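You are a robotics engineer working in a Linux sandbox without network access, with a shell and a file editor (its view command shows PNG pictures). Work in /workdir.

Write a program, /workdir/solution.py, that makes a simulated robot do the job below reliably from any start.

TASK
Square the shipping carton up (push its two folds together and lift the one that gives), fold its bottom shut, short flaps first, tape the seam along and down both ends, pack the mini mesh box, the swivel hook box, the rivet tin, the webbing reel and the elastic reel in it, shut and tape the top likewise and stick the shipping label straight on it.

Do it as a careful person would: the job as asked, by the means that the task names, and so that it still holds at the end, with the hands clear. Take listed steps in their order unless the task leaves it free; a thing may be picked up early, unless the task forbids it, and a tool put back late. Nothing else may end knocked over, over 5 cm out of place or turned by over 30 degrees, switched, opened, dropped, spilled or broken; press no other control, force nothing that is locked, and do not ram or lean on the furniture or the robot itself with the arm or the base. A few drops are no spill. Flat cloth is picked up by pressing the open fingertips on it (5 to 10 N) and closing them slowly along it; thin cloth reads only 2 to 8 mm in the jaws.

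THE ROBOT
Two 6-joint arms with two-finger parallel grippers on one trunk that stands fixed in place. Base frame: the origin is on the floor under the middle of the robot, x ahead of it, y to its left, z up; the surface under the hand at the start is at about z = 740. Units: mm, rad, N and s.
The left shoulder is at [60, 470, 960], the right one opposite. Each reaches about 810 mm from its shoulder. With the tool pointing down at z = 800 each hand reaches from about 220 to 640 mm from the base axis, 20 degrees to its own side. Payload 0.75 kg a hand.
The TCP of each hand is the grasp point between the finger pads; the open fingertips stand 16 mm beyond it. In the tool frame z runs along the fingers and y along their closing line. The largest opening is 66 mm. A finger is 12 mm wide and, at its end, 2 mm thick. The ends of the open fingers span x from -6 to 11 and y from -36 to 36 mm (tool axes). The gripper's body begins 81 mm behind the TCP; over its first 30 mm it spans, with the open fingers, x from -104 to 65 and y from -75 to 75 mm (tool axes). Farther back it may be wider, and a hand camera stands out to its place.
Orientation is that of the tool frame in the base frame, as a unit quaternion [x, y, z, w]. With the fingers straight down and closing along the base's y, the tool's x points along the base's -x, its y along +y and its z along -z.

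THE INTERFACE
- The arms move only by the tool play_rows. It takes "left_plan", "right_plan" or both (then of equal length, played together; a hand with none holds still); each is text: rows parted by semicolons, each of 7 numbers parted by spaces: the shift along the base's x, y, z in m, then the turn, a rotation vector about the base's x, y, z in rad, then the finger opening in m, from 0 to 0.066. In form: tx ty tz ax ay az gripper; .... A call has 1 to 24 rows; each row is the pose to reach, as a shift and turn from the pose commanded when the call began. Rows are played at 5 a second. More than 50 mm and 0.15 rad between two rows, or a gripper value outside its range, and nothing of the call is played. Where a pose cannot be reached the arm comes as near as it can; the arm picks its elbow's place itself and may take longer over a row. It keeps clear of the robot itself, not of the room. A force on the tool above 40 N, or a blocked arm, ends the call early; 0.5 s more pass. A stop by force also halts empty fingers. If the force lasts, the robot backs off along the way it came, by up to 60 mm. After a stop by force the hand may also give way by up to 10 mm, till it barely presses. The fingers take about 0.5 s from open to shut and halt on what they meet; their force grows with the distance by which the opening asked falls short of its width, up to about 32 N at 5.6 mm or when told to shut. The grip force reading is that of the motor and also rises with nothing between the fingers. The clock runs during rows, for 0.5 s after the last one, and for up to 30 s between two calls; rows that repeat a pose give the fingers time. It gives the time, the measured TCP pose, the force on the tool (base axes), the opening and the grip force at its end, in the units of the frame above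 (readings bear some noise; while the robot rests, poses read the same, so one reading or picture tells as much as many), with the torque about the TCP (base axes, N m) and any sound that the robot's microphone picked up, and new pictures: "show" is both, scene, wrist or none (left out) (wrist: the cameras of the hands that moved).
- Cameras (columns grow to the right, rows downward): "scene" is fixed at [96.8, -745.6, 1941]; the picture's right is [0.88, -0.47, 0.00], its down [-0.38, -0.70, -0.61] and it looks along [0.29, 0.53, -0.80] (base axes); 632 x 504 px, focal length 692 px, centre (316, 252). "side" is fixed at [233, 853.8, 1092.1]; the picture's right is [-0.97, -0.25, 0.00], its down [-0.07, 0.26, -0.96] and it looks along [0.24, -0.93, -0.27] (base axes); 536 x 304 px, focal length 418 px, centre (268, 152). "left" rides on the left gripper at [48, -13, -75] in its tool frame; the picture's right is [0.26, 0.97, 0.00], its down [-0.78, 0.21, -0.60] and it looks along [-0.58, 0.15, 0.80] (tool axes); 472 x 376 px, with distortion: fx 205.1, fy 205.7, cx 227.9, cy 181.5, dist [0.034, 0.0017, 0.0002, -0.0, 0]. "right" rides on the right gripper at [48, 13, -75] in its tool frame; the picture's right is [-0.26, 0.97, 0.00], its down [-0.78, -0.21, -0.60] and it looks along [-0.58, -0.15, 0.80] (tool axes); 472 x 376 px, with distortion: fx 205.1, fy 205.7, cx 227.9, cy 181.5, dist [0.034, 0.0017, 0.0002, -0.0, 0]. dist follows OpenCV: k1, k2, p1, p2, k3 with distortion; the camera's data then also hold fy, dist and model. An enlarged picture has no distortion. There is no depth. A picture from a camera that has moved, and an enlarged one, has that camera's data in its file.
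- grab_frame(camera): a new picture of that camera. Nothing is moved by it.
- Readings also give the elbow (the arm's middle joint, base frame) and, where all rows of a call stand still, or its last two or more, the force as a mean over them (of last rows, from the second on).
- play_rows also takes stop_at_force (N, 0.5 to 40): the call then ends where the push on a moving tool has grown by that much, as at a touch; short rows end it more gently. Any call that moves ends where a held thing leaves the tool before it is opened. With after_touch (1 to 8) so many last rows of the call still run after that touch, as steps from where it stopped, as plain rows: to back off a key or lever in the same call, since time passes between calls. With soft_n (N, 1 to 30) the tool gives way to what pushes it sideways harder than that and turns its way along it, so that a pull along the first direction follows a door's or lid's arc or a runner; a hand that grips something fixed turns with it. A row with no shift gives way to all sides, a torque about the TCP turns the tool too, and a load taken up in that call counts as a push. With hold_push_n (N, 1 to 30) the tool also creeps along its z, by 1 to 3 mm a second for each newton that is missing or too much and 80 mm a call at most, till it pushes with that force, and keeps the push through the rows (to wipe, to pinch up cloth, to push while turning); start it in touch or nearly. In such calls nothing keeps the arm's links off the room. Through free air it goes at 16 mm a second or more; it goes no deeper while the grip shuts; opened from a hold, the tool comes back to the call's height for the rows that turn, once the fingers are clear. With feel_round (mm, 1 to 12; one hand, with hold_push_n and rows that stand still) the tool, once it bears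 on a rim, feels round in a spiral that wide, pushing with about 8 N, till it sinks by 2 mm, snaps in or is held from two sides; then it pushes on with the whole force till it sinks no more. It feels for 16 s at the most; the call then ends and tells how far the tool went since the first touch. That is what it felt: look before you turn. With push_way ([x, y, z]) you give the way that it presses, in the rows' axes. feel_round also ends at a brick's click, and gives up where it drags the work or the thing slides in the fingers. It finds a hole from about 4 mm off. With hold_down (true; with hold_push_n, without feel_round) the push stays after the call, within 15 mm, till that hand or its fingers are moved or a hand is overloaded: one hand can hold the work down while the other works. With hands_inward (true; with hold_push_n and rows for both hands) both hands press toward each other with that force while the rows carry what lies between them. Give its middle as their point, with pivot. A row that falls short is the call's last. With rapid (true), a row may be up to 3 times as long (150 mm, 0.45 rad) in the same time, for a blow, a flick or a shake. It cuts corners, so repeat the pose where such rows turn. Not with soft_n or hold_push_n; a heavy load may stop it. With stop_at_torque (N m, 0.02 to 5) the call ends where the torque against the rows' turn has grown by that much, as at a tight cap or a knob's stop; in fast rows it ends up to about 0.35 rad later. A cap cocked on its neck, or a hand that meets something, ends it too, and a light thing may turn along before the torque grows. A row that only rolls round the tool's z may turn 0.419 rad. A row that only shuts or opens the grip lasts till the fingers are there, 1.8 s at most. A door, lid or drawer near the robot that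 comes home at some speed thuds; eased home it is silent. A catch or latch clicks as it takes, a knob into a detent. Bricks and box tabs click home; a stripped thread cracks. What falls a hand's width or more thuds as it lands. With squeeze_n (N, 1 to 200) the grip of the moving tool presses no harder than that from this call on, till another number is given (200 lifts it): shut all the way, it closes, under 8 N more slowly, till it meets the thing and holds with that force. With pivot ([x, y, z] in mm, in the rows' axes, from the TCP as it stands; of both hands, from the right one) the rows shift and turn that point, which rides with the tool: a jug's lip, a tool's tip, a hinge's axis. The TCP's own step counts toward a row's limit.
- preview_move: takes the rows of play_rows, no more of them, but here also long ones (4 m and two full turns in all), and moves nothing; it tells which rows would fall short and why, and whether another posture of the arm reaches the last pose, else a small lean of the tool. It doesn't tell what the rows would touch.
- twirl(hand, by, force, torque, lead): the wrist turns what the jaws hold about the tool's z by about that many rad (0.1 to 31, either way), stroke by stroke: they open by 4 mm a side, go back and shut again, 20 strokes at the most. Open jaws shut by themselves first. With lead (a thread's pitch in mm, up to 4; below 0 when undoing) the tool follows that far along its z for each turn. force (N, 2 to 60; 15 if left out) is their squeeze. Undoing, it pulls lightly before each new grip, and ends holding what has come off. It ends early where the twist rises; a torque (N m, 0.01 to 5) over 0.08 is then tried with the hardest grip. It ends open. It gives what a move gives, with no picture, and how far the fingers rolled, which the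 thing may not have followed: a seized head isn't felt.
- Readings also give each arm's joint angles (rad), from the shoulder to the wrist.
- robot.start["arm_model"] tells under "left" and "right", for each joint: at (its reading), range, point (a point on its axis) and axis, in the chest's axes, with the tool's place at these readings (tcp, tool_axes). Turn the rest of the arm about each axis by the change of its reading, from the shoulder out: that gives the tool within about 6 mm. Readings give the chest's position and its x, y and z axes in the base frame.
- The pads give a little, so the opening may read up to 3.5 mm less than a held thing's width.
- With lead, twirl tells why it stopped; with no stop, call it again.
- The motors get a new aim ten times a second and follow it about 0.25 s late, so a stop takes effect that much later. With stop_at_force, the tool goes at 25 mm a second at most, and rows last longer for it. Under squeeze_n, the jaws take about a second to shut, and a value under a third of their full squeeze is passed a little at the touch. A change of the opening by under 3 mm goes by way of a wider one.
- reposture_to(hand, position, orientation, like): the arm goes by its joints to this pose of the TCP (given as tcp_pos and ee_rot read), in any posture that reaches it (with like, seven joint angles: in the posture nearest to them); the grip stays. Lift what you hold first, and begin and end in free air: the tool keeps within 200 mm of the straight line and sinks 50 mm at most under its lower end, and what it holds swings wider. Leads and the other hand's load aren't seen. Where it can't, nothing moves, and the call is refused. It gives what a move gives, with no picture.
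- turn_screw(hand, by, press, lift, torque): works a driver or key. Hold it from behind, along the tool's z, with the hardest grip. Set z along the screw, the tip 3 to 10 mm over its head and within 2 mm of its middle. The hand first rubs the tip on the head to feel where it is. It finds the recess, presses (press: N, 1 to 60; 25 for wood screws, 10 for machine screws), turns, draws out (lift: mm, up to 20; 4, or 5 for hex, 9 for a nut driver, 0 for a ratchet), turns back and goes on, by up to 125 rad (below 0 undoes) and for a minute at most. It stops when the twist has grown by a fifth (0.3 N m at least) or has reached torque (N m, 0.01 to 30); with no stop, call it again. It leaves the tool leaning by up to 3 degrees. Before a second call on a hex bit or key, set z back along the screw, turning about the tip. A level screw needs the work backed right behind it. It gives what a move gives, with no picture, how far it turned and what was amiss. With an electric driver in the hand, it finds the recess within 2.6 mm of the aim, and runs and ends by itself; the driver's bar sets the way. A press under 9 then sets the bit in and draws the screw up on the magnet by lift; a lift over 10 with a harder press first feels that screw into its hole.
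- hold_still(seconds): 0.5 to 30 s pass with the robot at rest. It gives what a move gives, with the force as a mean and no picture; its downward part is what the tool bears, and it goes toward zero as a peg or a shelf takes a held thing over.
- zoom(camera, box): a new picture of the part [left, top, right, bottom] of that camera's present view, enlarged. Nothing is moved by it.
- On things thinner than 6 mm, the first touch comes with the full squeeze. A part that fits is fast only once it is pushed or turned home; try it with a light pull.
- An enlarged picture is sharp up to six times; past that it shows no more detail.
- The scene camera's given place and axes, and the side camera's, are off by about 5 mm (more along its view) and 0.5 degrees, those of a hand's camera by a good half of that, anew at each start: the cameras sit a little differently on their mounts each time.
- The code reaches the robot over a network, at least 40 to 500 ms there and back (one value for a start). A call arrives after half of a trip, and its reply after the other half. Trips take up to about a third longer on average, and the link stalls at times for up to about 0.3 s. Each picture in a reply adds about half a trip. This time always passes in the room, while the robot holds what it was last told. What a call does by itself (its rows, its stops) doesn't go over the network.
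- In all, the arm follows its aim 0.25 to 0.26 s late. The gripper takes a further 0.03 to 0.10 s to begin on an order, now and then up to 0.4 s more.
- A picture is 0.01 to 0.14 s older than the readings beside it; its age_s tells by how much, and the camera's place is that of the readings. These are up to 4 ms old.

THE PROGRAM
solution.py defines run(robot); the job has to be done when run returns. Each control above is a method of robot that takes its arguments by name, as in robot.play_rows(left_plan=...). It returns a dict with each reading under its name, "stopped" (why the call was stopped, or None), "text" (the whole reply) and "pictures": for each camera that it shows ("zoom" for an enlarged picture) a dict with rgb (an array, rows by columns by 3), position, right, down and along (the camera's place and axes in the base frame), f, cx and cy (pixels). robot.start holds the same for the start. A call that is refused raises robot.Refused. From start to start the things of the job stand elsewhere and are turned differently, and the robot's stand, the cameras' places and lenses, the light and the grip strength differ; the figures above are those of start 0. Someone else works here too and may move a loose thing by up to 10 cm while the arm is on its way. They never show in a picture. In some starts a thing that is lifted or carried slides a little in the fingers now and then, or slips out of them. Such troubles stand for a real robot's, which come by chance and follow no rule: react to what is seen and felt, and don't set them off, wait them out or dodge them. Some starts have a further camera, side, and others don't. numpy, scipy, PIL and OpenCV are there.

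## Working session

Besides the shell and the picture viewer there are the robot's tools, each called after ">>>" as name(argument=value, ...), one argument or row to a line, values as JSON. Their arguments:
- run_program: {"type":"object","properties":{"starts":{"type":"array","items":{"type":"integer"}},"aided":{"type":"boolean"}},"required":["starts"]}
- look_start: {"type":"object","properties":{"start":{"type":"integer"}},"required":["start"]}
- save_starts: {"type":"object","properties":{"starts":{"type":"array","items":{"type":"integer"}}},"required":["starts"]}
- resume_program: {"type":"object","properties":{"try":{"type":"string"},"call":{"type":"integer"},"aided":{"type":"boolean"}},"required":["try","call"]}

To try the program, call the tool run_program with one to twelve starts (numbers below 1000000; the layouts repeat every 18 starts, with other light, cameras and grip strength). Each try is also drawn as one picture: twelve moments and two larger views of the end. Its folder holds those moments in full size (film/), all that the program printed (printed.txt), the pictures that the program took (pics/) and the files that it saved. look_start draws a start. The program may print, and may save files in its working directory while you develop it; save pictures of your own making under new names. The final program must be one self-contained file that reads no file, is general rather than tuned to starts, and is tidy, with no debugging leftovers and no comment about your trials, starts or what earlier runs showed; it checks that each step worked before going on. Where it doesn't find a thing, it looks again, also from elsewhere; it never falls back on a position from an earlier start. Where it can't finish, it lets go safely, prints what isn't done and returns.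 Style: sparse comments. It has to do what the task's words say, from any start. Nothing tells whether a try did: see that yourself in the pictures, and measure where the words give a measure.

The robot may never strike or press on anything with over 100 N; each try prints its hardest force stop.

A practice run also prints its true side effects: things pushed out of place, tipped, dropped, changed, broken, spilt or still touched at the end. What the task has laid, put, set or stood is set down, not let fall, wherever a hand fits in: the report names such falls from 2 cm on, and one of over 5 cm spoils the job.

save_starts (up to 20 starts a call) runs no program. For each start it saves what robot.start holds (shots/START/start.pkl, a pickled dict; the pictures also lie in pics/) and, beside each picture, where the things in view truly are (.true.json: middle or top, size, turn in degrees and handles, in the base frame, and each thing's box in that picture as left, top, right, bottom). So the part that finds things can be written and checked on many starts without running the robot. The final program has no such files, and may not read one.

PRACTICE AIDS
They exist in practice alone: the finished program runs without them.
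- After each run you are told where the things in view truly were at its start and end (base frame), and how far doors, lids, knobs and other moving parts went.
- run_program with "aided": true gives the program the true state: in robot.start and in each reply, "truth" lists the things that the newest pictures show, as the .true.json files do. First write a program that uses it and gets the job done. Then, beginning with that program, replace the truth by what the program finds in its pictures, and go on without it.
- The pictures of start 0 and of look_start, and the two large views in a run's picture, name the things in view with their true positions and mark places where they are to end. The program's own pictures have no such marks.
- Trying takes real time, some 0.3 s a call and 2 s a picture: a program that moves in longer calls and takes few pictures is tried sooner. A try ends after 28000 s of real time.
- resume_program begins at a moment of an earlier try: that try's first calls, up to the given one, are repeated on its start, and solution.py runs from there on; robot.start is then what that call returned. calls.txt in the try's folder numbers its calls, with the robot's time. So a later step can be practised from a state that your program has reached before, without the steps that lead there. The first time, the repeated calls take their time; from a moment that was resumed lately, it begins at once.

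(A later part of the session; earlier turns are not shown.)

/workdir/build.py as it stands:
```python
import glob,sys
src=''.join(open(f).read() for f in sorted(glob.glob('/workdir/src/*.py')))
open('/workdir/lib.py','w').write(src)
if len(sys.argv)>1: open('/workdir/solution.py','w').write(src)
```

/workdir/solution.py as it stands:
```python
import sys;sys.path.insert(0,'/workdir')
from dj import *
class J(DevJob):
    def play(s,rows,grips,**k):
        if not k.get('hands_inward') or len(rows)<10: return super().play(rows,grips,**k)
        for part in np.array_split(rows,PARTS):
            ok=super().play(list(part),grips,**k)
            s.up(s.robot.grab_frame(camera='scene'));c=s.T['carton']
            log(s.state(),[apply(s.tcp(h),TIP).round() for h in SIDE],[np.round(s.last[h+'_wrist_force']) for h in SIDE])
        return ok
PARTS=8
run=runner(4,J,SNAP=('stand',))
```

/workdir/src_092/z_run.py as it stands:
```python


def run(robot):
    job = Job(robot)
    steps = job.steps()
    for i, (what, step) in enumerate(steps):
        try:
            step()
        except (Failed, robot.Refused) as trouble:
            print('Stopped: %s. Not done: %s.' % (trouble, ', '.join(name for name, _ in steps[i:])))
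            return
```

```bash
cd /workdir; cat src/h_pack.py src/z_run.py
```

```text
    # ------------------------------------------------------------ packing

    def pack(self):
        T = self.place('kit')
        del self.obstacles['kit']
        self.expect('tray', T, LOOSE)
        self.mind('tray')
        for name, p in KIT.items():
            self.expect(name, T @ pose([*p, 4]), LOOSE)
            self.mind(name)
        self.park('right')
        for name in PACKING:
            self.transfer(name)
            self.stow(name)
        self.see_carton(near=-40, far=-40, left=0, right=0)

    def transfer(self, name):
        """Takes the thing into the carton; where it slips out on the way, picks it up again."""
        for _ in range(4):
            try:
                self.pick(name)
                return self.put(name)
            except Slipped:
                T = self.tcp('left')
                inside = clearance([T[:3, 3]], (self.place('carton'), [120, 85, 300])) < 0
                self.expect(name, flat(*T[:2, 3], heading(T), PACKING[name][6] if inside else 743), LOOSE)
                self.move(left=up(T, max(940 - T[2, 3], 0)), gl=66, squeeze_n=200)
                if inside:
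                    return self.see_packed(name, 90, 90)
                self.seek(name, 'left', turn=90 * ('box' in name), spread=loose_item(name))
        raise Failed('the %s keeps slipping out of the hand' % name)

    def pick(self, name):
        width, height, depth, tilt = PACKING[name][:4]
        others = [box for n, box in self.obstacles.items() if n in KIT and n != name]
        fingers = np.vstack([(FINGER + 33 * Y) * [1, s, 1] for s in (1, -1)])

        def paths(T):
            p = apply(T, [0, 0, height - depth])
            home = np.arctan2(*(shoulder('left') - p)[1::-1])
            turns = heading(T) + np.linspace(0, 2 * np.pi, 2 if 'box' in name else 16, endpoint=False)
            G = max([within_reach(p, turn, tilt) for turn in turns if np.cos(turn - home) > -.01],
                    key=lambda G: min([8] + [clearance(apply(G, fingers), box) for box in others]) + G[:2, 0] @ unit(shoulder('left') - p)[:2])
            return dict(left=[within_reach(p + 110 * Z, heading(G), tilt), G, within_reach(p + 190 * Z, heading(G), tilt)])

        def bias(places, expected=self.place(name)[:2, 3]):
            taken = sum(norm(places - T[:2, 3], axis=1) < 35 for T, half in others)
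            return .1 * (norm(places - expected, axis=1) < 15) - taken

        for _ in range(4):
            _, G, high = self.approach(name, paths, turn=90 * ('box' in name), bias=bias, spread=loose_item(name))['left']
            self.move(left=back(G, 45))
            self.settle(left=back(G, 45))
            self.move(left=G, step=15)
            self.settle(left=G)
            self.move(gl=0, hold=4, squeeze_n=20, press=SIDE)
            if abs(self.width('left') - width + 1) < 4:
                del self.obstacles[name]
                self.watch('left', name)
                self.picked = G
                self.carry('left', shape=apply(inv(G), self.shape(name).edges[:, 0] - height * Z))
                self.move(left=[back(G, 50), high])
                return
            self.move(gl=66, hold=3)
            self.move(left=back(G, 70))
        raise Failed('the %s cannot be gripped' % name)

    def reaching_in(self, u, v, z, tilt):
        K = self.place('carton')
        return within_reach(apply(K, [u, v, z - K[2, 3]]), heading(K) + np.pi / 2, tilt)

    def expect_packed(self, name, u, v):
        K = self.place('carton')
        self.expect(name, K @ flat(u, v, np.pi / 2, PACKING[name][6] - K[2, 3]), LOOSE)

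    def put(self, name):
        width, height, depth, tilt, u, v, floor = PACKING[name]
        low = floor + height - depth
        way = [self.reaching_in(x, v, z, tilt) for x, z in ((-5, 970), (-5, 935), (u / 2, 860), (u, low + 14))]
        self.swing('left', way[0], way[1:])
        self.move(left=way[1:], step=18)
        self.settle(left=way[-1])
        self.set_down(min(66, width + 12))
        self.move(left=back(self.goal['left'], depth + 14), step=12)
        self.expect_packed(name, u, v)

    def set_down(self, opening):
        self.move(fl=-2 * Z, hold=7, hold_push_n=2, push_way=[0, 0, -1])
        self.move(gl=opening, fl=0, hold=3, squeeze_n=200)
        self.carry('left')

    def stow(self, name):
        """Pushes the low things on to the carton's ends, and sees that the thing lies in its place."""
        width, height, depth, tilt, end, _, floor = PACKING[name]
        for _ in range(3):
            u, v = apply(inv(self.place('carton')), self.place(name)[:3, 3])[:2]
            side, v = np.sign(end), np.clip(v, -31, 31)
            if end:
                behind = np.clip(u - side * (width / 2 + 16), -36, 36)
                if self.tcp('left')[2, 3] > 900:
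                    self.move(left=self.reaching_in(0, v, 860, tilt), gl=0)
                self.move(left=self.reaching_in(behind, v, floor + height + 14, tilt), gl=0, hold=2)
                self.move(left=[self.reaching_in(x, v, floor + 10, tilt) for x in (behind, 20 * side)], step=10)
                self.move(gl=66, hold=3)
                self.move(left=self.reaching_in(10 * side, v, floor + 50, tilt), step=15)
                self.expect_packed(name, 83 * side, v)
            if self.tcp('left')[2, 3] < 900:
                self.move(left=[self.reaching_in(x, v, z, tilt) for x, z in ((0, 860), (-5, 960))])
            self.see_packed(name, 25, 20)
            if not end or side * apply(inv(self.place('carton')), self.place(name)[:3, 3])[0] > 62:
                return
        raise Failed('the %s does not go to its place in the carton' % name)

    def see_packed(self, name, span, turn):
        for v, tilt, wider in ((15, 3, 0), (31, 0, 15), (-10, 8, 50), (15, 3, 70)):
            self.move(left=self.reaching_in(-5, v, 960, tilt), gl=66, hold=1)
            if self.find(name, [self.view('left')], span + wider, turn * ('box' in name), loose_item(name)):
                del self.obstacles[name]
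                return
        raise Failed('the %s is not to be seen in the carton' % name)

    def return_tray(self):
        if apart(self.place('tray'), self.home['tray'])[0] < 15:
            return
        rim = oblong(220, 270, 6).mean(1)
        goal = next(T for T in (shift(self.home['tray'], y * Y) for y in range(0, 200, 5))
                    if clearance(apply(T, rim), self.obstacles['carton']) > 4)
        for _ in range(3):
            self.slide('tray', goal)
            if close(self.place('tray'), goal, 15, .2):
                return
        raise Failed('the tray is not back in its place')

    # ------------------------------------------------------------ labelling

    def label(self):
        K = self.place('carton')
        S, hang = K @ pose([-10, -42, 4], Rz(np.pi)), pose(R=Ry(rad(49)))

        def laying(angle, grasp, z=0):
            return S @ pose([57 - 106 * np.cos(rad(angle)), 0, 106 * np.sin(rad(angle)) + z]) @ grasp

        def way(grasp):
            return [laying(49, grasp, 40), laying(49, grasp), laying(4, grasp)]

        def pressing(x, z):
            return S @ touch([x, 0, z], Z, lean(30, 180), -Y)

        for _ in range(3):
            with contextlib.suppress(Slipped):
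                grasp = self.take_label(way)
                self.carry('right', shape=apply(inv(grasp) @ hang, lattice([0, -38, 0], [100, 38, 0])))
                self.swing('right', way(grasp)[0], way(grasp)[1:])
                seat = self.see_label(self.tcp('right') @ inv(grasp) @ hang)
                if seat is not None:
                    break
            self.carry('right')
            self.move(gr=66, hold=1)
        else:
            raise Failed('the label cannot be taken')
        del self.holding['right']
        grasp = hang @ inv(seat) @ inv(hang) @ grasp
        self.settle(right=laying(49, grasp, 15))
        self.move(right=[laying(angle, grasp) for angle in (49, 35, 20, 10, 4)], step=8)
        self.swing('left', pressing(20, 70), [pressing(20, 0)])
        self.move(left=pressing(20, 10), gl=44)
        self.move(fl=-6 * Z, hold=8, hold_push_n=5, push_way=[0, 0, -1], hold_down=True)
        self.move(right=laying(4, grasp, 4), gr=10, hold=3)
        free = shift(laying(4, grasp, 6), -30 * S[:3, 0])
        self.move(right=free, step=6)
        self.carry('right')
        self.move(right=[shift(free, 45 * Z - 60 * K[:3, 1]), shift(free, [-95, -200, 95])])
        for x in (-45, -15, 48):
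            self.move(left=up(self.tcp('left'), 18), fl=0)
            self.move(left=[pressing(x, 22), pressing(x, 7)])
            self.move(fl=-6 * Z, hold=6, hold_push_n=5, push_way=[0, 0, -1])
        self.move(left=up(self.tcp('left'), 90), fl=0)
        self.obstacles['feeder'] = self.obstacles['label']
        self.expect('label', S, LOOSE)
        self.seek('label', 'right', span=40)
        if not close(S, self.place('label'), 30, rad(8)):
            raise Failed('the label is not straight')

    def take_label(self, later):
        """Pinches the label's free end; gives how the hand holds it."""
        def path(skew):
            L = self.place('label')
            T = L @ pose([-41, 0, -3]) @ pinch(skew)
            return [up(back(T, 60), 80), back(T, 40), T] + [shift(T, x * L[:3, 0] + z * Z) for x, z in ((-5, 20), (10, 55), (20, 130))]

        def worth(skew):
            room = min(clearance(apply(T, PALM), self.obstacles['gun']) for T in path(skew))
            return min(comfort('right', path(skew)), comfort('right', later(pinch(skew))), .2) + min(room - 6, 0) / 50 - abs(skew) / 1000

        self.seek('label', 'right', [(10, 50, 260, 0), *LOOKS])
        skew = max(range(-45, 46, 5), key=worth)
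        way = path(skew)
        self.swing('right', way[0], way[1:])
        self.move(right=way[1], gr=30)
        self.settle(right=way[1])
        self.move(right=way[2], step=10)
        self.settle(right=way[2])
        self.move(gr=0, hold=5, press=SIDE)
        self.watch('right', 'label')
        self.move(right=way[3:], step=8)
        return pinch(skew)

    def see_label(self, L):
        """How the label in the hand is shifted and turned from the pose L; None where the hand is empty."""
        for how in ((-50, 50, 260, 0), (-80, 45, 280, 0)):
            view = self.look('left', apply(L, 43 * X), *how)
            self.expect('held label', L, [0] * 6)
            if self.find('held label', [view], 0, spread=[5, 5, 3, 3, 3, 5], least=.55):
                D = inv(L) @ self.place('held label')
                return flat(*D[:2, 3], heading(D), 0)

    # ------------------------------------------------------------ ending

    def leave(self, h):
        """Sets down what the hand holds and takes it out of the way."""
        self.rest()
        name = self.holding.get(h, [None])[0]
        if name == 'tape gun':
            self.lay_gun(self.place('carton'))
        elif name in KIT:
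            self.move(left=up(self.goal[h], max(970 - self.goal[h][2, 3], 0)))
            self.swing(h, up(self.picked, 110), [self.picked])
            self.move(left=up(self.picked, 12), step=18)
            self.set_down(66)
        self.go(h, grip=66, hold=2, squeeze_n=200)
        self.go(h, up(back(self.goal[h], 30), 50 * (self.goal[h][2, 3] < 1000)), step=20)
        self.park(h)


def run(robot):
    job = Job(robot)
    steps = job.steps()
    try:
        while steps:
            steps[0][1]()
            del steps[0]
        print('The carton is packed, taped and labelled.')
    except (Failed, robot.Refused) as trouble:
        print('Stopped: %s. Not done: %s.' % (trouble, ', '.join(what for what, _ in steps)))
    for h in SIDE:
        with contextlib.suppress(Failed, robot.Refused):
            job.leave(h)
```

```bash
cd /workdir; cat devsol.py; cp devsol.py solution.py; python3 build.py; rm -rf src_093; cp -r src src_093
```

```text
import sys; sys.path.insert(0,'/workdir')
from dj import *
run=runner(CHEAT=(),GUNTRUTH=True,SNAP=('stand','crack_short','fold_short','carry_carton','crack_long','gather_long','shut_long','turn_over','bend','spread_long','lay_gun','label','take_label'))
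```

>>> run_program(
  starts=[19,31,29,21,35,32,36,38,40,42,45,46],
  aided=true,
)

```text
start 19: the program ran to its end; ended at 1381 s after 881 calls; force stops 0; side effects: picking tray was pushed out of place; ship label is still touched; picture: runs/095_start19/film.png
truly, at the start (base frame, mm): shipping carton middle [426.0, 79.0, 742.0], turned -89.0 degrees; mini mesh box middle [742.0, 366.0, 762.0], turned -78.0 degrees; shipping carton inside top [382.0, 78.0, 828.0], turned -89.0 degrees; swivel hook box middle [650.0, 392.0, 757.0], turned -78.0 degrees; rivet tin middle [671.0, 292.0, 756.0], turned -78.0 degrees; webbing reel middle [564.0, 378.0, 759.0], turned -78.0 degrees; elastic reel middle [585.0, 281.0, 765.0], turned -78.0 degrees; shipping label middle [690.0, -325.0, 815.0], turned -92.0 degrees; shipping carton back bottom flap middle [336.0, -93.0, 752.0], turned to 0.0 degrees (shut 90.0, open 0.0); picking tray middle [654.0, 347.0, 746.0], turned -78.0 degrees; shipping carton right bottom flap middle [341.0, -128.0, 745.0], turned to -0.0 degrees (shut 90.0, open 0.0); shipping carton back wall middle [430.0, -91.0, 752.0], turned to 178.0 degrees (shut 90.0, open 0.0); shipping carton front bottom flap middle [333.0, 77.0, 742.0], turned to 0.0 degrees (shut 90.0, open 0.0); shipping carton right wall middle [431.0, -126.0, 745.0], turned to 2.0 degrees (shut 90.0, open 0.0); shipping carton left bottom flap middle [336.0, 112.0, 749.0], turned to 0.0 degrees (shut 90.0, open 0.0); shipping carton left wall middle [426.0, 114.0, 749.0], turned to 2.0 degrees (shut 90.0, open 0.0)
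truly, at the end (base frame, mm): shipping carton middle [302.0, -69.0, 792.0], turned 146.0 degrees; mini mesh box middle [349.0, 4.0, 761.0], turned -125.0 degrees; shipping carton inside top [350.0, 3.0, 748.0], turned 146.0 degrees; swivel hook box middle [274.0, 35.0, 760.0], turned -120.0 degrees; rivet tin middle [415.0, -49.0, 759.0], turned 169.0 degrees; webbing reel middle [336.0, -26.0, 794.0], turned 168.0 degrees; elastic reel middle [369.0, 27.0, 800.0], turned 167.0 degrees; shipping label middle [338.0, -310.0, 957.0], turned 143.0 degrees; blue tape gun middle [442.0, -310.0, 769.0], turned 8.0 degrees; picking tray middle [486.0, 427.0, 746.0], turned -78.0 degrees; shipping carton right top flap middle [284.0, 48.0, 839.0], turned to 90.0 degrees (shut 90.0, open 0.0); shipping carton back top flap middle [373.0, 40.0, 843.0], turned to 90.2 degrees (shut 90.0, open 0.0); shipping carton front top flap middle [326.0, -33.0, 843.0], turned to 90.2 degrees (shut 90.0, open 0.0); shipping carton back wall middle [397.0, 76.0, 792.0], turned to 90.8 degrees (shut 90.0, open 0.0); shipping carton left top flap middle [415.0, -41.0, 839.0], turned to 90.0 degrees (shut 90.0, open 0.0); shipping carton right wall middle [248.0, 71.0, 792.0], turned to 89.2 degrees (shut 90.0, open 0.0)
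truly, parts that move: shipping carton back bottom flap turns from 90 (shut) to 0 (open) degrees: 0 at the start, -1.4 to 90.3 on the way, 90 at the end; shipping carton right bottom flap turns from 90 (shut) to 0 (open) degrees: -0 at the start, -0 to 141.7 on the way, 89.7 at the end; shipping carton back wall turns from 90 (shut) to 0 (open) degrees: 178 at the start, 45 to 178 on the way, 90.8 at the end; shipping carton front bottom flap turns from 90 (shut) to 0 (open) degrees: 0 at the start, -1.4 to 90.3 on the way, 90 at the end; shipping carton right wall turns from 90 (shut) to 0 (open) degrees: 2 at the start, 2 to 135 on the way, 89.2 at the end; shipping carton left bottom flap turns from 90 (shut) to 0 (open) degrees: 0 at the start, 0 to 146.1 on the way, 89.7 at the end; shipping carton left wall turns from 90 (shut) to 0 (open) degrees: 2 at the start, 2 to 135 on the way, 89.2 at the end; shipping carton left top flap turns from 90 (shut) to 0 (open) degrees: 0 at the start, 0 to 141.3 on the way, 90 at the end

start 31: the program ran to its end; ended at 755 s after 392 calls; force stops 0; side effects: none; picture: runs/095_start31/film.png
truly, at the start (base frame, mm): shipping carton middle [465.0, 38.0, 742.0], turned -100.0 degrees; mini mesh box middle [406.0, 343.0, 762.0], turned 97.0 degrees; shipping carton inside top [421.0, 46.0, 828.0], turned -100.0 degrees; swivel hook box middle [496.0, 309.0, 757.0], turned 97.0 degrees; rivet tin middle [484.0, 410.0, 756.0], turned 97.0 degrees; webbing reel middle [583.0, 314.0, 759.0], turned 97.0 degrees; elastic reel middle [571.0, 413.0, 765.0], turned 97.0 degrees; shipping label middle [672.0, -316.0, 815.0], turned -122.0 degrees; shipping carton back bottom flap middle [342.0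, -112.0, 752.0], turned to 0.0 degrees (shut 90.0, open 0.0); shipping carton front bottom flap middle [373.0, 55.0, 742.0], turned to 0.0 degrees (shut 90.0, open 0.0); shipping carton left bottom flap middle [383.0, 89.0, 749.0], turned to 0.0 degrees (shut 90.0, open 0.0); shipping carton back wall middle [435.0, -129.0, 752.0], turned to 178.0 degrees (shut 90.0, open 0.0); shipping carton left wall middle [471.0, 73.0, 749.0], turned to 2.0 degrees (shut 90.0, open 0.0); shipping carton back top flap middle [527.0, -146.0, 752.0], turned to 0.0 degrees (shut 90.0, open 0.0); shipping carton front top flap middle [557.0, 22.0, 742.0], turned to 0.0 degrees (shut 90.0, open 0.0); shipping carton left top flap middle [560.0, 57.0, 749.0], turned to 0.0 degrees (shut 90.0, open 0.0)
truly, at the end (base frame, mm): shipping carton middle [309.0, -72.0, 876.0], turned -33.0 degrees; mini mesh box middle [384.0, 370.0, 762.0], turned 96.0 degrees; shipping carton inside top [356.0, 0.0, 921.0], turned -33.0 degrees; swivel hook box middle [473.0, 335.0, 757.0], turned 96.0 degrees; rivet tin middle [462.0, 436.0, 756.0], turned 96.0 degrees; webbing reel middle [561.0, 339.0, 759.0], turned 96.0 degrees; elastic reel middle [550.0, 438.0, 765.0], turned 96.0 degrees; shipping label middle [672.0, -316.0, 815.0], turned -122.0 degrees; picking tray middle [474.0, 380.0, 746.0], turned 96.0 degrees; shipping carton front bottom flap middle [332.0, -36.0, 927.0], turned to 90.2 degrees (shut 90.0, open 0.0); shipping carton right bottom flap middle [425.0, -43.0, 923.0], turned to 90.0 degrees (shut 90.0, open 0.0); shipping carton right wall middle [461.0, -68.0, 876.0], turned to 88.0 degrees (shut 90.0, open 0.0); shipping carton back wall middle [409.0, 70.0, 876.0],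 turned to 92.0 degrees (shut 90.0, open 0.0); shipping carton left bottom flap middle [292.0, 41.0, 923.0], turned to 90.0 degrees (shut 90.0, open 0.0); shipping carton left wall middle [257.0, 66.0, 876.0], turned to 88.0 degrees (shut 90.0, open 0.0); shipping carton back bottom flap middle [385.0, 34.0, 927.0], turned to 90.3 degrees (shut 90.0, open 0.0)
truly, parts that move: shipping carton back bottom flap turns from 90 (shut) to 0 (open) degrees: 0 at the start, -1.4 to 90.3 on the way, 90.3 at the end; shipping carton front bottom flap turns from 90 (shut) to 0 (open) degrees: 0 at the start, -1.3 to 90.3 on the way, 90.2 at the end; shipping carton left bottom flap turns from 90 (shut) to 0 (open) degrees: 0 at the start, 0 to 147.3 on the way, 90 at the end; shipping carton back wall turns from 90 (shut) to 0 (open) degrees: 178 at the start, 45 to 178 on the way, 92 at the end; shipping carton left wall turns from 90 (shut) to 0 (open) degrees: 2 at the start, 2 to 135 on the way, 88 at the end; shipping carton back top flap turns from 90 (shut) to 0 (open) degrees: 0 at the start, -0.6 to 2.1 on the way, -0.2 at the end; shipping carton front top flap turns from 90 (shut) to 0 (open) degrees: 0 at the start, -0.4 to 2.2 on the way, 2.2 at the end; shipping carton left top flap turns from 90 (shut) to 0 (open) degrees: 0 at the start, 0 to 0 on the way, 0 at the end

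start 29: the program ran to its end; ended at 1307 s after 932 calls; force stops 0; side effects: none; picture: runs/095_start29/film.png
truly, at the start (base frame, mm): shipping carton middle [464.0, 30.0, 742.0], turned -93.0 degrees; mini mesh box middle [734.0, 326.0, 762.0], turned -110.0 degrees; shipping carton inside top [419.0, 32.0, 828.0], turned -93.0 degrees; swivel hook box middle [669.0, 398.0, 757.0], turned -110.0 degrees; rivet tin middle [634.0, 302.0, 756.0], turned -110.0 degrees; webbing reel middle [589.0, 432.0, 759.0], turned -110.0 degrees; elastic reel middle [555.0, 338.0, 765.0], turned -110.0 degrees; shipping label middle [672.0, -344.0, 815.0], turned -126.0 degrees; navy mesh sample middle [359.0, 705.0, 757.0]; shipping carton back bottom flap middle [360.0, -134.0, 752.0], turned to 0.0 degrees (shut 90.0, open 0.0); shipping carton front bottom flap middle [370.0, 35.0, 742.0], turned to 0.0 degrees (shut 90.0, open 0.0); shipping carton right bottom flap middle [362.0, -170.0, 745.0], turned to -0.0 degrees (shut 90.0, open 0.0); shipping carton left bottom flap middle [376.0, 70.0, 749.0], turned to 0.0 degrees (shut 90.0, open 0.0); shipping carton back wall middle [454.0, -140.0, 752.0], turned to 178.0 degrees (shut 90.0, open 0.0); shipping carton left wall middle [465.0, 65.0, 749.0], turned to 2.0 degrees (shut 90.0, open 0.0); shipping carton back top flap middle [548.0, -145.0, 752.0], turned to 0.0 degrees (shut 90.0, open 0.0)
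truly, at the end (base frame, mm): shipping carton middle [301.0, -70.0, 792.0], turned 145.0 degrees; mini mesh box middle [359.0, -2.0, 763.0], turned 54.0 degrees; shipping carton inside top [351.0, 1.0, 748.0], turned 145.0 degrees; swivel hook box middle [291.0, 27.0, 760.0], turned 56.0 degrees; rivet tin middle [423.0, -60.0, 759.0], turned 144.0 degrees; webbing reel middle [340.0, -28.0, 796.0], turned 121.0 degrees; elastic reel middle [376.0, 23.0, 802.0], turned 144.0 degrees; shipping label middle [325.0, -31.0, 845.0], turned 55.0 degrees; blue tape gun middle [418.0, -351.0, 769.0], turned 4.0 degrees; shipping carton right top flap middle [286.0, 47.0, 839.0], turned to 89.9 degrees (shut 90.0, open 0.0); shipping carton back top flap middle [375.0, 38.0, 843.0], turned to 90.1 degrees (shut 90.0, open 0.0); shipping carton left top flap middle [414.0, -44.0, 839.0], turned to 89.9 degrees (shut 90.0, open 0.0); shipping carton back wall middle [399.0, 73.0, 792.0], turned to 90.8 degrees (shut 90.0, open 0.0); shipping carton front top flap middle [326.0, -35.0, 843.0], turned to 90.2 degrees (shut 90.0, open 0.0); shipping carton left wall middle [450.0, -69.0, 792.0], turned to 89.2 degrees (shut 90.0, open 0.0); shipping carton right wall middle [251.0, 72.0, 792.0], turned to 89.2 degrees (shut 90.0, open 0.0)
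truly, parts that move: shipping carton back bottom flap turns from 90 (shut) to 0 (open) degrees: 0 at the start, -1.4 to 90.3 on the way, 90 at the end; shipping carton front bottom flap turns from 90 (shut) to 0 (open) degrees: 0 at the start, -1.4 to 90.3 on the way, 90 at the end; shipping carton right bottom flap turns from 90 (shut) to 0 (open) degrees: -0 at the start, -0 to 141.3 on the way, 89.7 at the end; shipping carton left bottom flap turns from 90 (shut) to 0 (open) degrees: 0 at the start, 0 to 145.8 on the way, 89.7 at the end; shipping carton back wall turns from 90 (shut) to 0 (open) degrees: 178 at the start, 45 to 178 on the way, 90.8 at the end; shipping carton left wall turns from 90 (shut) to 0 (open) degrees: 2 at the start, 2 to 135 on the way, 89.2 at the end; shipping carton back top flap turns from 90 (shut) to 0 (open) degrees: 0 at the start, -73.7 to 90.3 on the way, 90.1 at the end; shipping carton left top flap turns from 90 (shut) to 0 (open) degrees: 0 at the start, 0 to 141.4 on the way, 89.9 at the end

start 21: the program ran to its end; ended at 1363 s after 950 calls; force stops 0; side effects: none; picture: runs/095_start21/film.png
truly, at the start (base frame, mm): mini mesh box middle [550.0, 313.0, 762.0], turned 96.0 degrees; shipping carton inside top [445.0, 18.0, 828.0], turned -120.0 degrees; swivel hook box middle [639.0, 277.0, 757.0], turned 96.0 degrees; rivet tin middle [629.0, 379.0, 756.0], turned 96.0 degrees; webbing reel middle [726.0, 281.0, 759.0], turned 96.0 degrees; elastic reel middle [716.0, 381.0, 765.0], turned 96.0 degrees; shipping label middle [697.0, -387.0, 815.0], turned -78.0 degrees; shipping carton back bottom flap middle [319.0, -106.0, 752.0], turned to 0.0 degrees (shut 90.0, open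 0.0); shipping carton right bottom flap middle [305.0, -138.0, 745.0], turned to -0.0 degrees (shut 90.0, open 0.0); navy mesh sample middle [359.0, 655.0, 757.0]; shipping carton back wall middle [400.0, -152.0, 752.0], turned to 178.0 degrees (shut 90.0, open 0.0); shipping carton right wall middle [383.0, -183.0, 745.0], turned to 2.0 degrees (shut 90.0, open 0.0); shipping carton front bottom flap middle [402.0, 42.0, 742.0], turned to 0.0 degrees (shut 90.0, open 0.0); shipping carton left bottom flap middle [423.0, 71.0, 749.0], turned to 0.0 degrees (shut 90.0, open 0.0); shipping carton back top flap middle [482.0, -198.0, 752.0], turned to 0.0 degrees (shut 90.0, open 0.0); shipping carton right top flap middle [461.0, -227.0, 745.0], turned to -0.0 degrees (shut 90.0, open 0.0)
truly, at the end (base frame, mm): shipping carton middle [308.0, -71.0, 792.0], turned 146.0 degrees; mini mesh box middle [357.0, 2.0, 761.0], turned 55.0 degrees; shipping carton inside top [356.0, 1.0, 748.0], turned 146.0 degrees; swivel hook box middle [280.0, 38.0, 760.0], turned 60.0 degrees; rivet tin middle [419.0, -55.0, 759.0], turned -32.0 degrees; webbing reel middle [343.0, -26.0, 794.0], turned -12.0 degrees; elastic reel middle [374.0, 26.0, 800.0], turned -34.0 degrees; shipping label middle [327.0, -31.0, 845.0], turned 56.0 degrees; blue tape gun middle [437.0, -412.0, 769.0], turned -6.0 degrees; shipping carton right top flap middle [291.0, 46.0, 839.0], turned to 89.9 degrees (shut 90.0, open 0.0); shipping carton back top flap middle [379.0, 38.0, 843.0], turned to 90.1 degrees (shut 90.0, open 0.0); shipping carton back wall middle [404.0, 74.0, 792.0], turned to 90.7 degrees (shut 90.0, open 0.0); shipping carton front top flap middle [332.0, -35.0, 843.0], turned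 to 90.2 degrees (shut 90.0, open 0.0); shipping carton left top flap middle [420.0, -43.0, 839.0], turned to 89.9 degrees (shut 90.0, open 0.0); shipping carton right wall middle [255.0, 70.0, 792.0], turned to 89.3 degrees (shut 90.0, open 0.0); shipping carton left wall middle [456.0, -67.0, 792.0], turned to 89.3 degrees (shut 90.0, open 0.0)
truly, parts that move: shipping carton back bottom flap turns from 90 (shut) to 0 (open) degrees: 0 at the start, -1.4 to 90.3 on the way, 90 at the end; shipping carton right bottom flap turns from 90 (shut) to 0 (open) degrees: -0 at the start, -0 to 142.1 on the way, 89.7 at the end; shipping carton back wall turns from 90 (shut) to 0 (open) degrees: 178 at the start, 45 to 178 on the way, 90.7 at the end; shipping carton right wall turns from 90 (shut) to 0 (open) degrees: 2 at the start, 2 to 135 on the way, 89.3 at the end; shipping carton front bottom flap turns from 90 (shut) to 0 (open) degrees: 0 at the start, -1.4 to 90.3 on the way, 90 at the end; shipping carton left bottom flap turns from 90 (shut) to 0 (open) degrees: 0 at the start, 0 to 146.6 on the way, 89.7 at the end; shipping carton back top flap turns from 90 (shut) to 0 (open) degrees: 0 at the start, -78 to 90.3 on the way, 90.1 at the end; shipping carton right top flap turns from 90 (shut) to 0 (open) degrees: -0 at the start, -0 to 139.3 on the way, 89.9 at the end

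start 35: the program ran to its end; ended at 1577 s after 1097 calls; force stops 0; side effects: picking tray was pushed out of place; picture: runs/095_start35/film.png
truly, at the start (base frame, mm): shipping carton middle [396.0, 5.0, 742.0], turned -87.0 degrees; mini mesh box middle [341.0, 398.0, 762.0], turned 13.0 degrees; shipping carton inside top [351.0, 2.0, 828.0], turned -87.0 degrees; swivel hook box middle [316.0, 305.0, 757.0], turned 13.0 degrees; rivet tin middle [415.0, 328.0, 756.0], turned 13.0 degrees; webbing reel middle [331.0, 219.0, 759.0], turned 13.0 degrees; elastic reel middle [428.0, 241.0, 765.0], turned 13.0 degrees; shipping label middle [649.0, -408.0, 815.0], turned -82.0 degrees; picking tray middle [361.0, 310.0, 746.0], turned 13.0 degrees; shipping carton left wall middle [394.0, 40.0, 749.0], turned to 2.0 degrees (shut 90.0, open 0.0); shipping carton left bottom flap middle [304.0, 35.0, 749.0], turned to 0.0 degrees (shut 90.0, open 0.0); shipping carton left top flap middle [484.0, 45.0, 749.0], turned to 0.0 degrees (shut 90.0, open 0.0); shipping carton front bottom flap middle [302.0, 0.0, 742.0], turned to 0.0 degrees (shut 90.0, open 0.0); shipping carton back bottom flap middle [311.0, -170.0, 752.0], turned to 0.0 degrees (shut 90.0, open 0.0); shipping carton front top flap middle [490.0, 10.0, 742.0], turned to 0.0 degrees (shut 90.0, open 0.0); shipping carton back wall middle [405.0, -165.0, 752.0], turned to 178.0 degrees (shut 90.0, open 0.0)
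truly, at the end (base frame, mm): shipping carton middle [297.0, -74.0, 792.0], turned 145.0 degrees; mini mesh box middle [352.0, -14.0, 763.0], turned -126.0 degrees; shipping carton inside top [346.0, -3.0, 748.0], turned 145.0 degrees; swivel hook box middle [276.0, 27.0, 760.0], turned -120.0 degrees; rivet tin middle [413.0, -61.0, 759.0], turned -102.0 degrees; webbing reel middle [328.0, -29.0, 796.0], turned -82.0 degrees; elastic reel middle [364.0, 16.0, 802.0], turned -101.0 degrees; shipping label middle [323.0, -35.0, 845.0], turned 55.0 degrees; blue tape gun middle [366.0, -342.0, 769.0], turned -27.0 degrees; picking tray middle [362.0, 403.0, 746.0], turned 13.0 degrees; shipping carton back top flap middle [370.0, 34.0, 843.0], turned to 90.1 degrees (shut 90.0, open 0.0); shipping carton right top flap middle [281.0, 43.0, 839.0], turned to 89.9 degrees (shut 90.0, open 0.0); shipping carton back wall middle [394.0, 69.0, 792.0], turned to 90.8 degrees (shut 90.0, open 0.0); shipping carton left top flap middle [410.0, -48.0, 839.0], turned to 89.9 degrees (shut 90.0, open 0.0); shipping carton front top flap middle [321.0, -39.0, 843.0], turned to 90.2 degrees (shut 90.0, open 0.0); shipping carton right wall middle [246.0, 67.0, 792.0], turned to 89.2 degrees (shut 90.0, open 0.0)
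truly, parts that move: shipping carton left wall turns from 90 (shut) to 0 (open) degrees: 2 at the start, 2 to 135 on the way, 89.2 at the end; shipping carton left bottom flap turns from 90 (shut) to 0 (open) degrees: 0 at the start, 0 to 145.7 on the way, 89.7 at the end; shipping carton left top flap turns from 90 (shut) to 0 (open) degrees: 0 at the start, 0 to 141.4 on the way, 89.9 at the end; shipping carton front bottom flap turns from 90 (shut) to 0 (open) degrees: 0 at the start, -1.4 to 90.3 on the way, 90 at the end; shipping carton back bottom flap turns from 90 (shut) to 0 (open) degrees: 0 at the start, -1.5 to 90.3 on the way, 90 at the end; shipping carton front top flap turns from 90 (shut) to 0 (open) degrees: 0 at the start, -73.6 to 90.3 on the way, 90.2 at the end; shipping carton back wall turns from 90 (shut) to 0 (open) degrees: 178 at the start, 45 to 178 on the way, 90.8 at the end; shipping carton back top flap turns from 90 (shut) to 0 (open) degrees: 0 at the start, -75.6 to 90.3 on the way, 90.1 at the end

start 32: the program ran to its end; ended at 1344 s after 939 calls; force stops 0; side effects: none; picture: runs/095_start32/film.png
truly, at the start (base frame, mm): shipping carton middle [484.0, 63.0, 742.0], turned -95.0 degrees; mini mesh box middle [679.0, 328.0, 762.0], turned -102.0 degrees; shipping carton inside top [440.0, 67.0, 828.0], turned -95.0 degrees; swivel hook box middle [606.0, 390.0, 757.0], turned -102.0 degrees; rivet tin middle [584.0, 291.0, 756.0], turned -102.0 degrees; webbing reel middle [522.0, 414.0, 759.0], turned -102.0 degrees; elastic reel middle [501.0, 316.0, 765.0], turned -102.0 degrees; shipping label middle [672.0, -373.0, 815.0], turned -72.0 degrees; shipping carton back bottom flap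 middle [376.0, -97.0, 752.0], turned to 0.0 degrees (shut 90.0, open 0.0); shipping carton right bottom flap middle [377.0, -133.0, 745.0], turned to -0.0 degrees (shut 90.0, open 0.0); shipping carton back wall middle [469.0, -106.0, 752.0], turned to 178.0 degrees (shut 90.0, open 0.0); shipping carton front bottom flap middle [391.0, 72.0, 742.0], turned to 0.0 degrees (shut 90.0, open 0.0); shipping carton left bottom flap middle [398.0, 106.0, 749.0], turned to 0.0 degrees (shut 90.0, open 0.0); shipping carton left wall middle [488.0, 98.0, 749.0], turned to 2.0 degrees (shut 90.0, open 0.0); shipping carton back top flap middle [563.0, -114.0, 752.0], turned to 0.0 degrees (shut 90.0, open 0.0); picking tray middle [591.0, 347.0, 746.0], turned -102.0 degrees
truly, at the end (base frame, mm): shipping carton middle [312.0, -81.0, 792.0], turned 146.0 degrees; mini mesh box middle [363.0, -10.0, 761.0], turned 55.0 degrees; shipping carton inside top [360.0, -9.0, 748.0], turned 146.0 degrees; swivel hook box middle [282.0, 30.0, 760.0], turned 59.0 degrees; rivet tin middle [426.0, -65.0, 759.0], turned 145.0 degrees; webbing reel middle [342.0, -33.0, 794.0], turned 122.0 degrees; elastic reel middle [378.0, 16.0, 800.0], turned 145.0 degrees; shipping label middle [334.0, -43.0, 845.0], turned 56.0 degrees; blue tape gun middle [443.0, -323.0, 769.0], turned 8.0 degrees; shipping carton front top flap middle [336.0, -45.0, 843.0], turned to 90.2 degrees (shut 90.0, open 0.0); shipping carton left top flap middle [425.0, -52.0, 839.0], turned to 89.9 degrees (shut 90.0, open 0.0); shipping carton right top flap middle [294.0, 36.0, 839.0], turned to 89.9 degrees (shut 90.0, open 0.0); shipping carton back top flap middle [383.0, 29.0, 843.0], turned to 90.1 degrees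 (shut 90.0, open 0.0); shipping carton back wall middle [407.0, 65.0, 792.0], turned to 90.7 degrees (shut 90.0, open 0.0); picking tray middle [596.0, 346.0, 746.0], turned -102.0 degrees; shipping carton left wall middle [461.0, -76.0, 792.0], turned to 89.3 degrees (shut 90.0, open 0.0)
truly, parts that move: shipping carton back bottom flap turns from 90 (shut) to 0 (open) degrees: 0 at the start, -1.4 to 90.3 on the way, 90 at the end; shipping carton right bottom flap turns from 90 (shut) to 0 (open) degrees: -0 at the start, -0 to 143.5 on the way, 89.7 at the end; shipping carton back wall turns from 90 (shut) to 0 (open) degrees: 178 at the start, 45 to 178 on the way, 90.7 at the end; shipping carton front bottom flap turns from 90 (shut) to 0 (open) degrees: 0 at the start, -1.4 to 90.3 on the way, 90 at the end; shipping carton left bottom flap turns from 90 (shut) to 0 (open) degrees: 0 at the start, 0 to 146.4 on the way, 89.7 at the end; shipping carton left wall turns from 90 (shut) to 0 (open) degrees: 2 at the start, 2 to 135 on the way, 89.3 at the end; shipping carton back top flap turns from 90 (shut) to 0 (open) degrees: 0 at the start, -76.4 to 90.3 on the way, 90.1 at the end; shipping carton left top flap turns from 90 (shut) to 0 (open) degrees: 0 at the start, 0 to 141.3 on the way, 89.9 at the end

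start 36: the program ran to its end; ended at 1375 s after 944 calls; force stops 0; side effects: none; picture: runs/095_start36/film.png
truly, at the start (base frame, mm): shipping carton middle [445.0, -60.0, 742.0], turned -84.0 degrees; mini mesh box middle [599.0, 242.0, 762.0], turned -106.0 degrees; shipping carton inside top [400.0, -65.0, 828.0], turned -84.0 degrees; swivel hook box middle [529.0, 308.0, 757.0], turned -106.0 degrees; rivet tin middle [502.0, 210.0, 756.0], turned -106.0 degrees; webbing reel middle [447.0, 337.0, 759.0], turned -106.0 degrees; elastic reel middle [420.0, 240.0, 765.0], turned -106.0 degrees; shipping label middle [636.0, -415.0, 815.0], turned -95.0 degrees; shipping carton left bottom flap middle [351.0, -35.0, 749.0], turned to 0.0 degrees (shut 90.0, open 0.0); shipping carton front bottom flap middle [351.0, -70.0, 742.0], turned to 0.0 degrees (shut 90.0, open 0.0); shipping carton left wall middle [441.0, -25.0, 749.0], turned to 2.0 degrees (shut 90.0, open 0.0); shipping carton back bottom flap middle [370.0, -239.0, 752.0], turned to 0.0 degrees (shut 90.0, open 0.0); shipping carton back wall middle [463.0, -229.0, 752.0], turned to 178.0 degrees (shut 90.0, open 0.0); shipping carton left top flap middle [530.0, -15.0, 749.0], turned to 0.0 degrees (shut 90.0, open 0.0); shipping carton right bottom flap middle [378.0, -274.0, 745.0], turned to -0.0 degrees (shut 90.0, open 0.0); shipping carton front top flap middle [538.0, -50.0, 742.0], turned to 0.0 degrees (shut 90.0, open 0.0)
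truly, at the end (base frame, mm): shipping carton middle [310.0, -75.0, 792.0], turned 147.0 degrees; mini mesh box middle [359.0, -2.0, 761.0], turned 56.0 degrees; shipping carton inside top [357.0, -2.0, 748.0], turned 147.0 degrees; swivel hook box middle [280.0, 30.0, 760.0], turned 61.0 degrees; rivet tin middle [423.0, -58.0, 759.0], turned 145.0 degrees; webbing reel middle [342.0, -28.0, 794.0], turned 123.0 degrees; elastic reel middle [375.0, 22.0, 800.0], turned 146.0 degrees; shipping label middle [331.0, -37.0, 845.0], turned 57.0 degrees; blue tape gun middle [417.0, -454.0, 769.0], turned -13.0 degrees; picking tray middle [520.0, 271.0, 746.0], turned -105.0 degrees; shipping carton front top flap middle [333.0, -39.0, 843.0], turned to 90.2 degrees (shut 90.0, open 0.0); shipping carton left top flap middle [422.0, -45.0, 839.0], turned to 89.9 degrees (shut 90.0, open 0.0); shipping carton back top flap middle [379.0, 35.0, 843.0], turned to 90.1 degrees (shut 90.0, open 0.0); shipping carton right top flap middle [291.0, 41.0, 839.0], turned to 89.9 degrees (shut 90.0, open 0.0); shipping carton back wall middle [403.0, 72.0, 792.0], turned to 90.7 degrees (shut 90.0, open 0.0); shipping carton left wall middle [459.0, -68.0, 792.0], turned to 89.3 degrees (shut 90.0, open 0.0)
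truly, parts that move: shipping carton left bottom flap turns from 90 (shut) to 0 (open) degrees: 0 at the start, 0 to 145.4 on the way, 89.7 at the end; shipping carton front bottom flap turns from 90 (shut) to 0 (open) degrees: 0 at the start, -1.4 to 90.3 on the way, 90 at the end; shipping carton left wall turns from 90 (shut) to 0 (open) degrees: 2 at the start, 2 to 135 on the way, 89.3 at the end; shipping carton back bottom flap turns from 90 (shut) to 0 (open) degrees: 0 at the start, -1.5 to 90.3 on the way, 90 at the end; shipping carton back wall turns from 90 (shut) to 0 (open) degrees: 178 at the start, 45 to 178 on the way, 90.7 at the end; shipping carton left top flap turns from 90 (shut) to 0 (open) degrees: 0 at the start, 0 to 141.3 on the way, 89.9 at the end; shipping carton right bottom flap turns from 90 (shut) to 0 (open) degrees: -0 at the start, -0 to 143.9 on the way, 89.7 at the end; shipping carton front top flap turns from 90 (shut) to 0 (open) degrees: 0 at the start, -77.1 to 90.3 on the way, 90.2 at the end

start 38: the program ran to its end; ended at 1440 s after 942 calls; force stops 0; side effects: none; picture: runs/095_start38/film.png
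truly, at the start (base frame, mm): shipping carton middle [436.0, 31.0, 742.0], turned -89.0 degrees; mini mesh box middle [652.0, 328.0, 762.0], turned -90.0 degrees; shipping carton inside top [392.0, 30.0, 828.0], turned -89.0 degrees; swivel hook box middle [567.0, 372.0, 757.0], turned -90.0 degrees; rivet tin middle [567.0, 270.0, 756.0], turned -90.0 degrees; webbing reel middle [480.0, 377.0, 759.0], turned -90.0 degrees; elastic reel middle [480.0, 277.0, 765.0], turned -90.0 degrees; shipping label middle [646.0, -401.0, 815.0], turned -83.0 degrees; shipping carton back bottom flap middle [345.0, -141.0, 752.0], turned to 0.0 degrees (shut 90.0, open 0.0); picking tray middle [562.0, 327.0, 746.0], turned -90.0 degrees; shipping carton back wall middle [439.0, -139.0, 752.0], turned to 178.0 degrees (shut 90.0, open 0.0); shipping carton right bottom flap middle [350.0, -176.0, 745.0], turned to -0.0 degrees (shut 90.0, open 0.0); shipping carton front bottom flap middle [342.0, 29.0, 742.0], turned to 0.0 degrees (shut 90.0, open 0.0); shipping carton left bottom flap middle [346.0, 65.0, 749.0], turned to 0.0 degrees (shut 90.0, open 0.0); shipping carton right wall middle [440.0, -174.0, 745.0], turned to 2.0 degrees (shut 90.0, open 0.0); shipping carton left wall middle [436.0, 66.0, 749.0], turned to 2.0 degrees (shut 90.0, open 0.0)
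truly, at the end (base frame, mm): shipping carton middle [312.0, -77.0, 792.0], turned 146.0 degrees; mini mesh box middle [363.0, -10.0, 763.0], turned -124.0 degrees; shipping carton inside top [360.0, -4.0, 748.0], turned 146.0 degrees; swivel hook box middle [285.0, 29.0, 760.0], turned -121.0 degrees; rivet tin middle [427.0, -58.0, 759.0], turned 169.0 degrees; webbing reel middle [344.0, -33.0, 796.0], turned 146.0 degrees; elastic reel middle [378.0, 22.0, 802.0], turned 167.0 degrees; shipping label middle [333.0, -39.0, 845.0], turned 58.0 degrees; blue tape gun middle [417.0, -402.0, 769.0], turned 16.0 degrees; shipping carton front top flap middle [336.0, -41.0, 843.0], turned to 90.2 degrees (shut 90.0, open 0.0); shipping carton left top flap middle [424.0, -48.0, 839.0], turned to 89.9 degrees (shut 90.0, open 0.0); shipping carton right top flap middle [294.0, 40.0, 839.0], turned to 89.9 degrees (shut 90.0, open 0.0); picking tray middle [565.0, 334.0, 746.0], turned -90.0 degrees; shipping carton back top flap middle [382.0, 33.0, 843.0], turned to 90.1 degrees (shut 90.0, open 0.0); shipping carton back wall middle [406.0, 69.0, 792.0], turned to 90.7 degrees (shut 90.0, open 0.0); shipping carton left wall middle [461.0, -71.0, 792.0], turned to 89.3 degrees (shut 90.0, open 0.0)
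truly, parts that move: shipping carton back bottom flap turns from 90 (shut) to 0 (open) degrees: 0 at the start, -1.5 to 90.3 on the way, 90 at the end; shipping carton back wall turns from 90 (shut) to 0 (open) degrees: 178 at the start, 45 to 178 on the way, 90.7 at the end; shipping carton right bottom flap turns from 90 (shut) to 0 (open) degrees: -0 at the start, -0 to 141 on the way, 89.7 at the end; shipping carton front bottom flap turns from 90 (shut) to 0 (open) degrees: 0 at the start, -1.3 to 90.3 on the way, 90 at the end; shipping carton left bottom flap turns from 90 (shut) to 0 (open) degrees: 0 at the start, 0 to 146.3 on the way, 89.7 at the end; shipping carton right wall turns from 90 (shut) to 0 (open) degrees: 2 at the start, 2 to 135.1 on the way, 89.3 at the end; shipping carton left wall turns from 90 (shut) to 0 (open) degrees: 2 at the start, 2 to 135 on the way, 89.3 at the end; shipping carton left top flap turns from 90 (shut) to 0 (open) degrees: 0 at the start, 0 to 141.3 on the way, 89.9 at the end

start 40: the program ran to its end; ended at 1308 s after 936 calls; force stops 0; side effects: none; picture: runs/095_start40/film.png
truly, at the start (base frame, mm): shipping carton middle [401.0, -1.0, 742.0], turned -95.0 degrees; mini mesh box middle [512.0, 334.0, 762.0], turned 74.0 degrees; shipping carton inside top [356.0, 4.0, 828.0], turned -95.0 degrees; swivel hook box middle [582.0, 267.0, 757.0], turned 74.0 degrees; rivet tin middle [609.0, 365.0, 756.0], turned 74.0 degrees; webbing reel middle [664.0, 239.0, 759.0], turned 74.0 degrees; elastic reel middle [691.0, 335.0, 765.0], turned 74.0 degrees; shipping label middle [657.0, -380.0, 815.0], turned -90.0 degrees; shipping carton back bottom flap middle [291.0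, -161.0, 752.0], turned to 0.0 degrees (shut 90.0, open 0.0); shipping carton back wall middle [385.0, -170.0, 752.0], turned to 178.0 degrees (shut 90.0, open 0.0); shipping carton front bottom flap middle [307.0, 8.0, 742.0], turned to 0.0 degrees (shut 90.0, open 0.0); shipping carton left bottom flap middle [314.0, 43.0, 749.0], turned to 0.0 degrees (shut 90.0, open 0.0); shipping carton left wall middle [404.0, 34.0, 749.0], turned to 2.0 degrees (shut 90.0, open 0.0); shipping carton back top flap middle [478.0, -178.0, 752.0], turned to 0.0 degrees (shut 90.0, open 0.0); shipping carton front top flap middle [494.0, -9.0, 742.0], turned to 0.0 degrees (shut 90.0, open 0.0); shipping carton left top flap middle [493.0, 26.0, 749.0], turned to 0.0 degrees (shut 90.0, open 0.0)
truly, at the end (base frame, mm): shipping carton middle [316.0, -80.0, 792.0], turned 147.0 degrees; mini mesh box middle [362.0, -9.0, 761.0], turned -124.0 degrees; shipping carton inside top [363.0, -8.0, 748.0], turned 147.0 degrees; swivel hook box middle [284.0, 27.0, 760.0], turned 60.0 degrees; rivet tin middle [427.0, -64.0, 759.0], turned -56.0 degrees; webbing reel middle [348.0, -34.0, 794.0], turned -26.0 degrees; elastic reel middle [379.0, 15.0, 800.0], turned -34.0 degrees; shipping label middle [337.0, -41.0, 845.0], turned 57.0 degrees; blue tape gun middle [421.0, -387.0, 769.0], turned -4.0 degrees; shipping carton front top flap middle [340.0, -44.0, 843.0], turned to 90.2 degrees (shut 90.0, open 0.0); shipping carton left top flap middle [428.0, -51.0, 839.0], turned to 89.9 degrees (shut 90.0, open 0.0); shipping carton right top flap middle [297.0, 36.0, 839.0], turned to 89.9 degrees (shut 90.0, open 0.0); shipping carton back top flap middle [386.0, 30.0, 843.0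], turned to 90.1 degrees (shut 90.0, open 0.0); shipping carton back wall middle [409.0, 66.0, 792.0], turned to 90.8 degrees (shut 90.0, open 0.0); shipping carton left wall middle [465.0, -74.0, 792.0], turned to 89.2 degrees (shut 90.0, open 0.0); shipping carton right wall middle [261.0, 60.0, 792.0], turned to 89.2 degrees (shut 90.0, open 0.0)
truly, parts that move: shipping carton back bottom flap turns from 90 (shut) to 0 (open) degrees: 0 at the start, -1.4 to 90.3 on the way, 90 at the end; shipping carton back wall turns from 90 (shut) to 0 (open) degrees: 178 at the start, 45 to 178 on the way, 90.8 at the end; shipping carton front bottom flap turns from 90 (shut) to 0 (open) degrees: 0 at the start, -1.1 to 90.3 on the way, 90 at the end; shipping carton left bottom flap turns from 90 (shut) to 0 (open) degrees: 0 at the start, 0 to 146.7 on the way, 89.7 at the end; shipping carton left wall turns from 90 (shut) to 0 (open) degrees: 2 at the start, 2 to 135 on the way, 89.2 at the end; shipping carton back top flap turns from 90 (shut) to 0 (open) degrees: 0 at the start, -77.1 to 90.3 on the way, 90.1 at the end; shipping carton front top flap turns from 90 (shut) to 0 (open) degrees: 0 at the start, -75.4 to 90.3 on the way, 90.2 at the end; shipping carton left top flap turns from 90 (shut) to 0 (open) degrees: 0 at the start, 0 to 141.3 on the way, 89.9 at the end

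start 42: the program ran to its end; ended at 1325 s after 961 calls; force stops 0; side effects: none; picture: runs/095_start42/film.png
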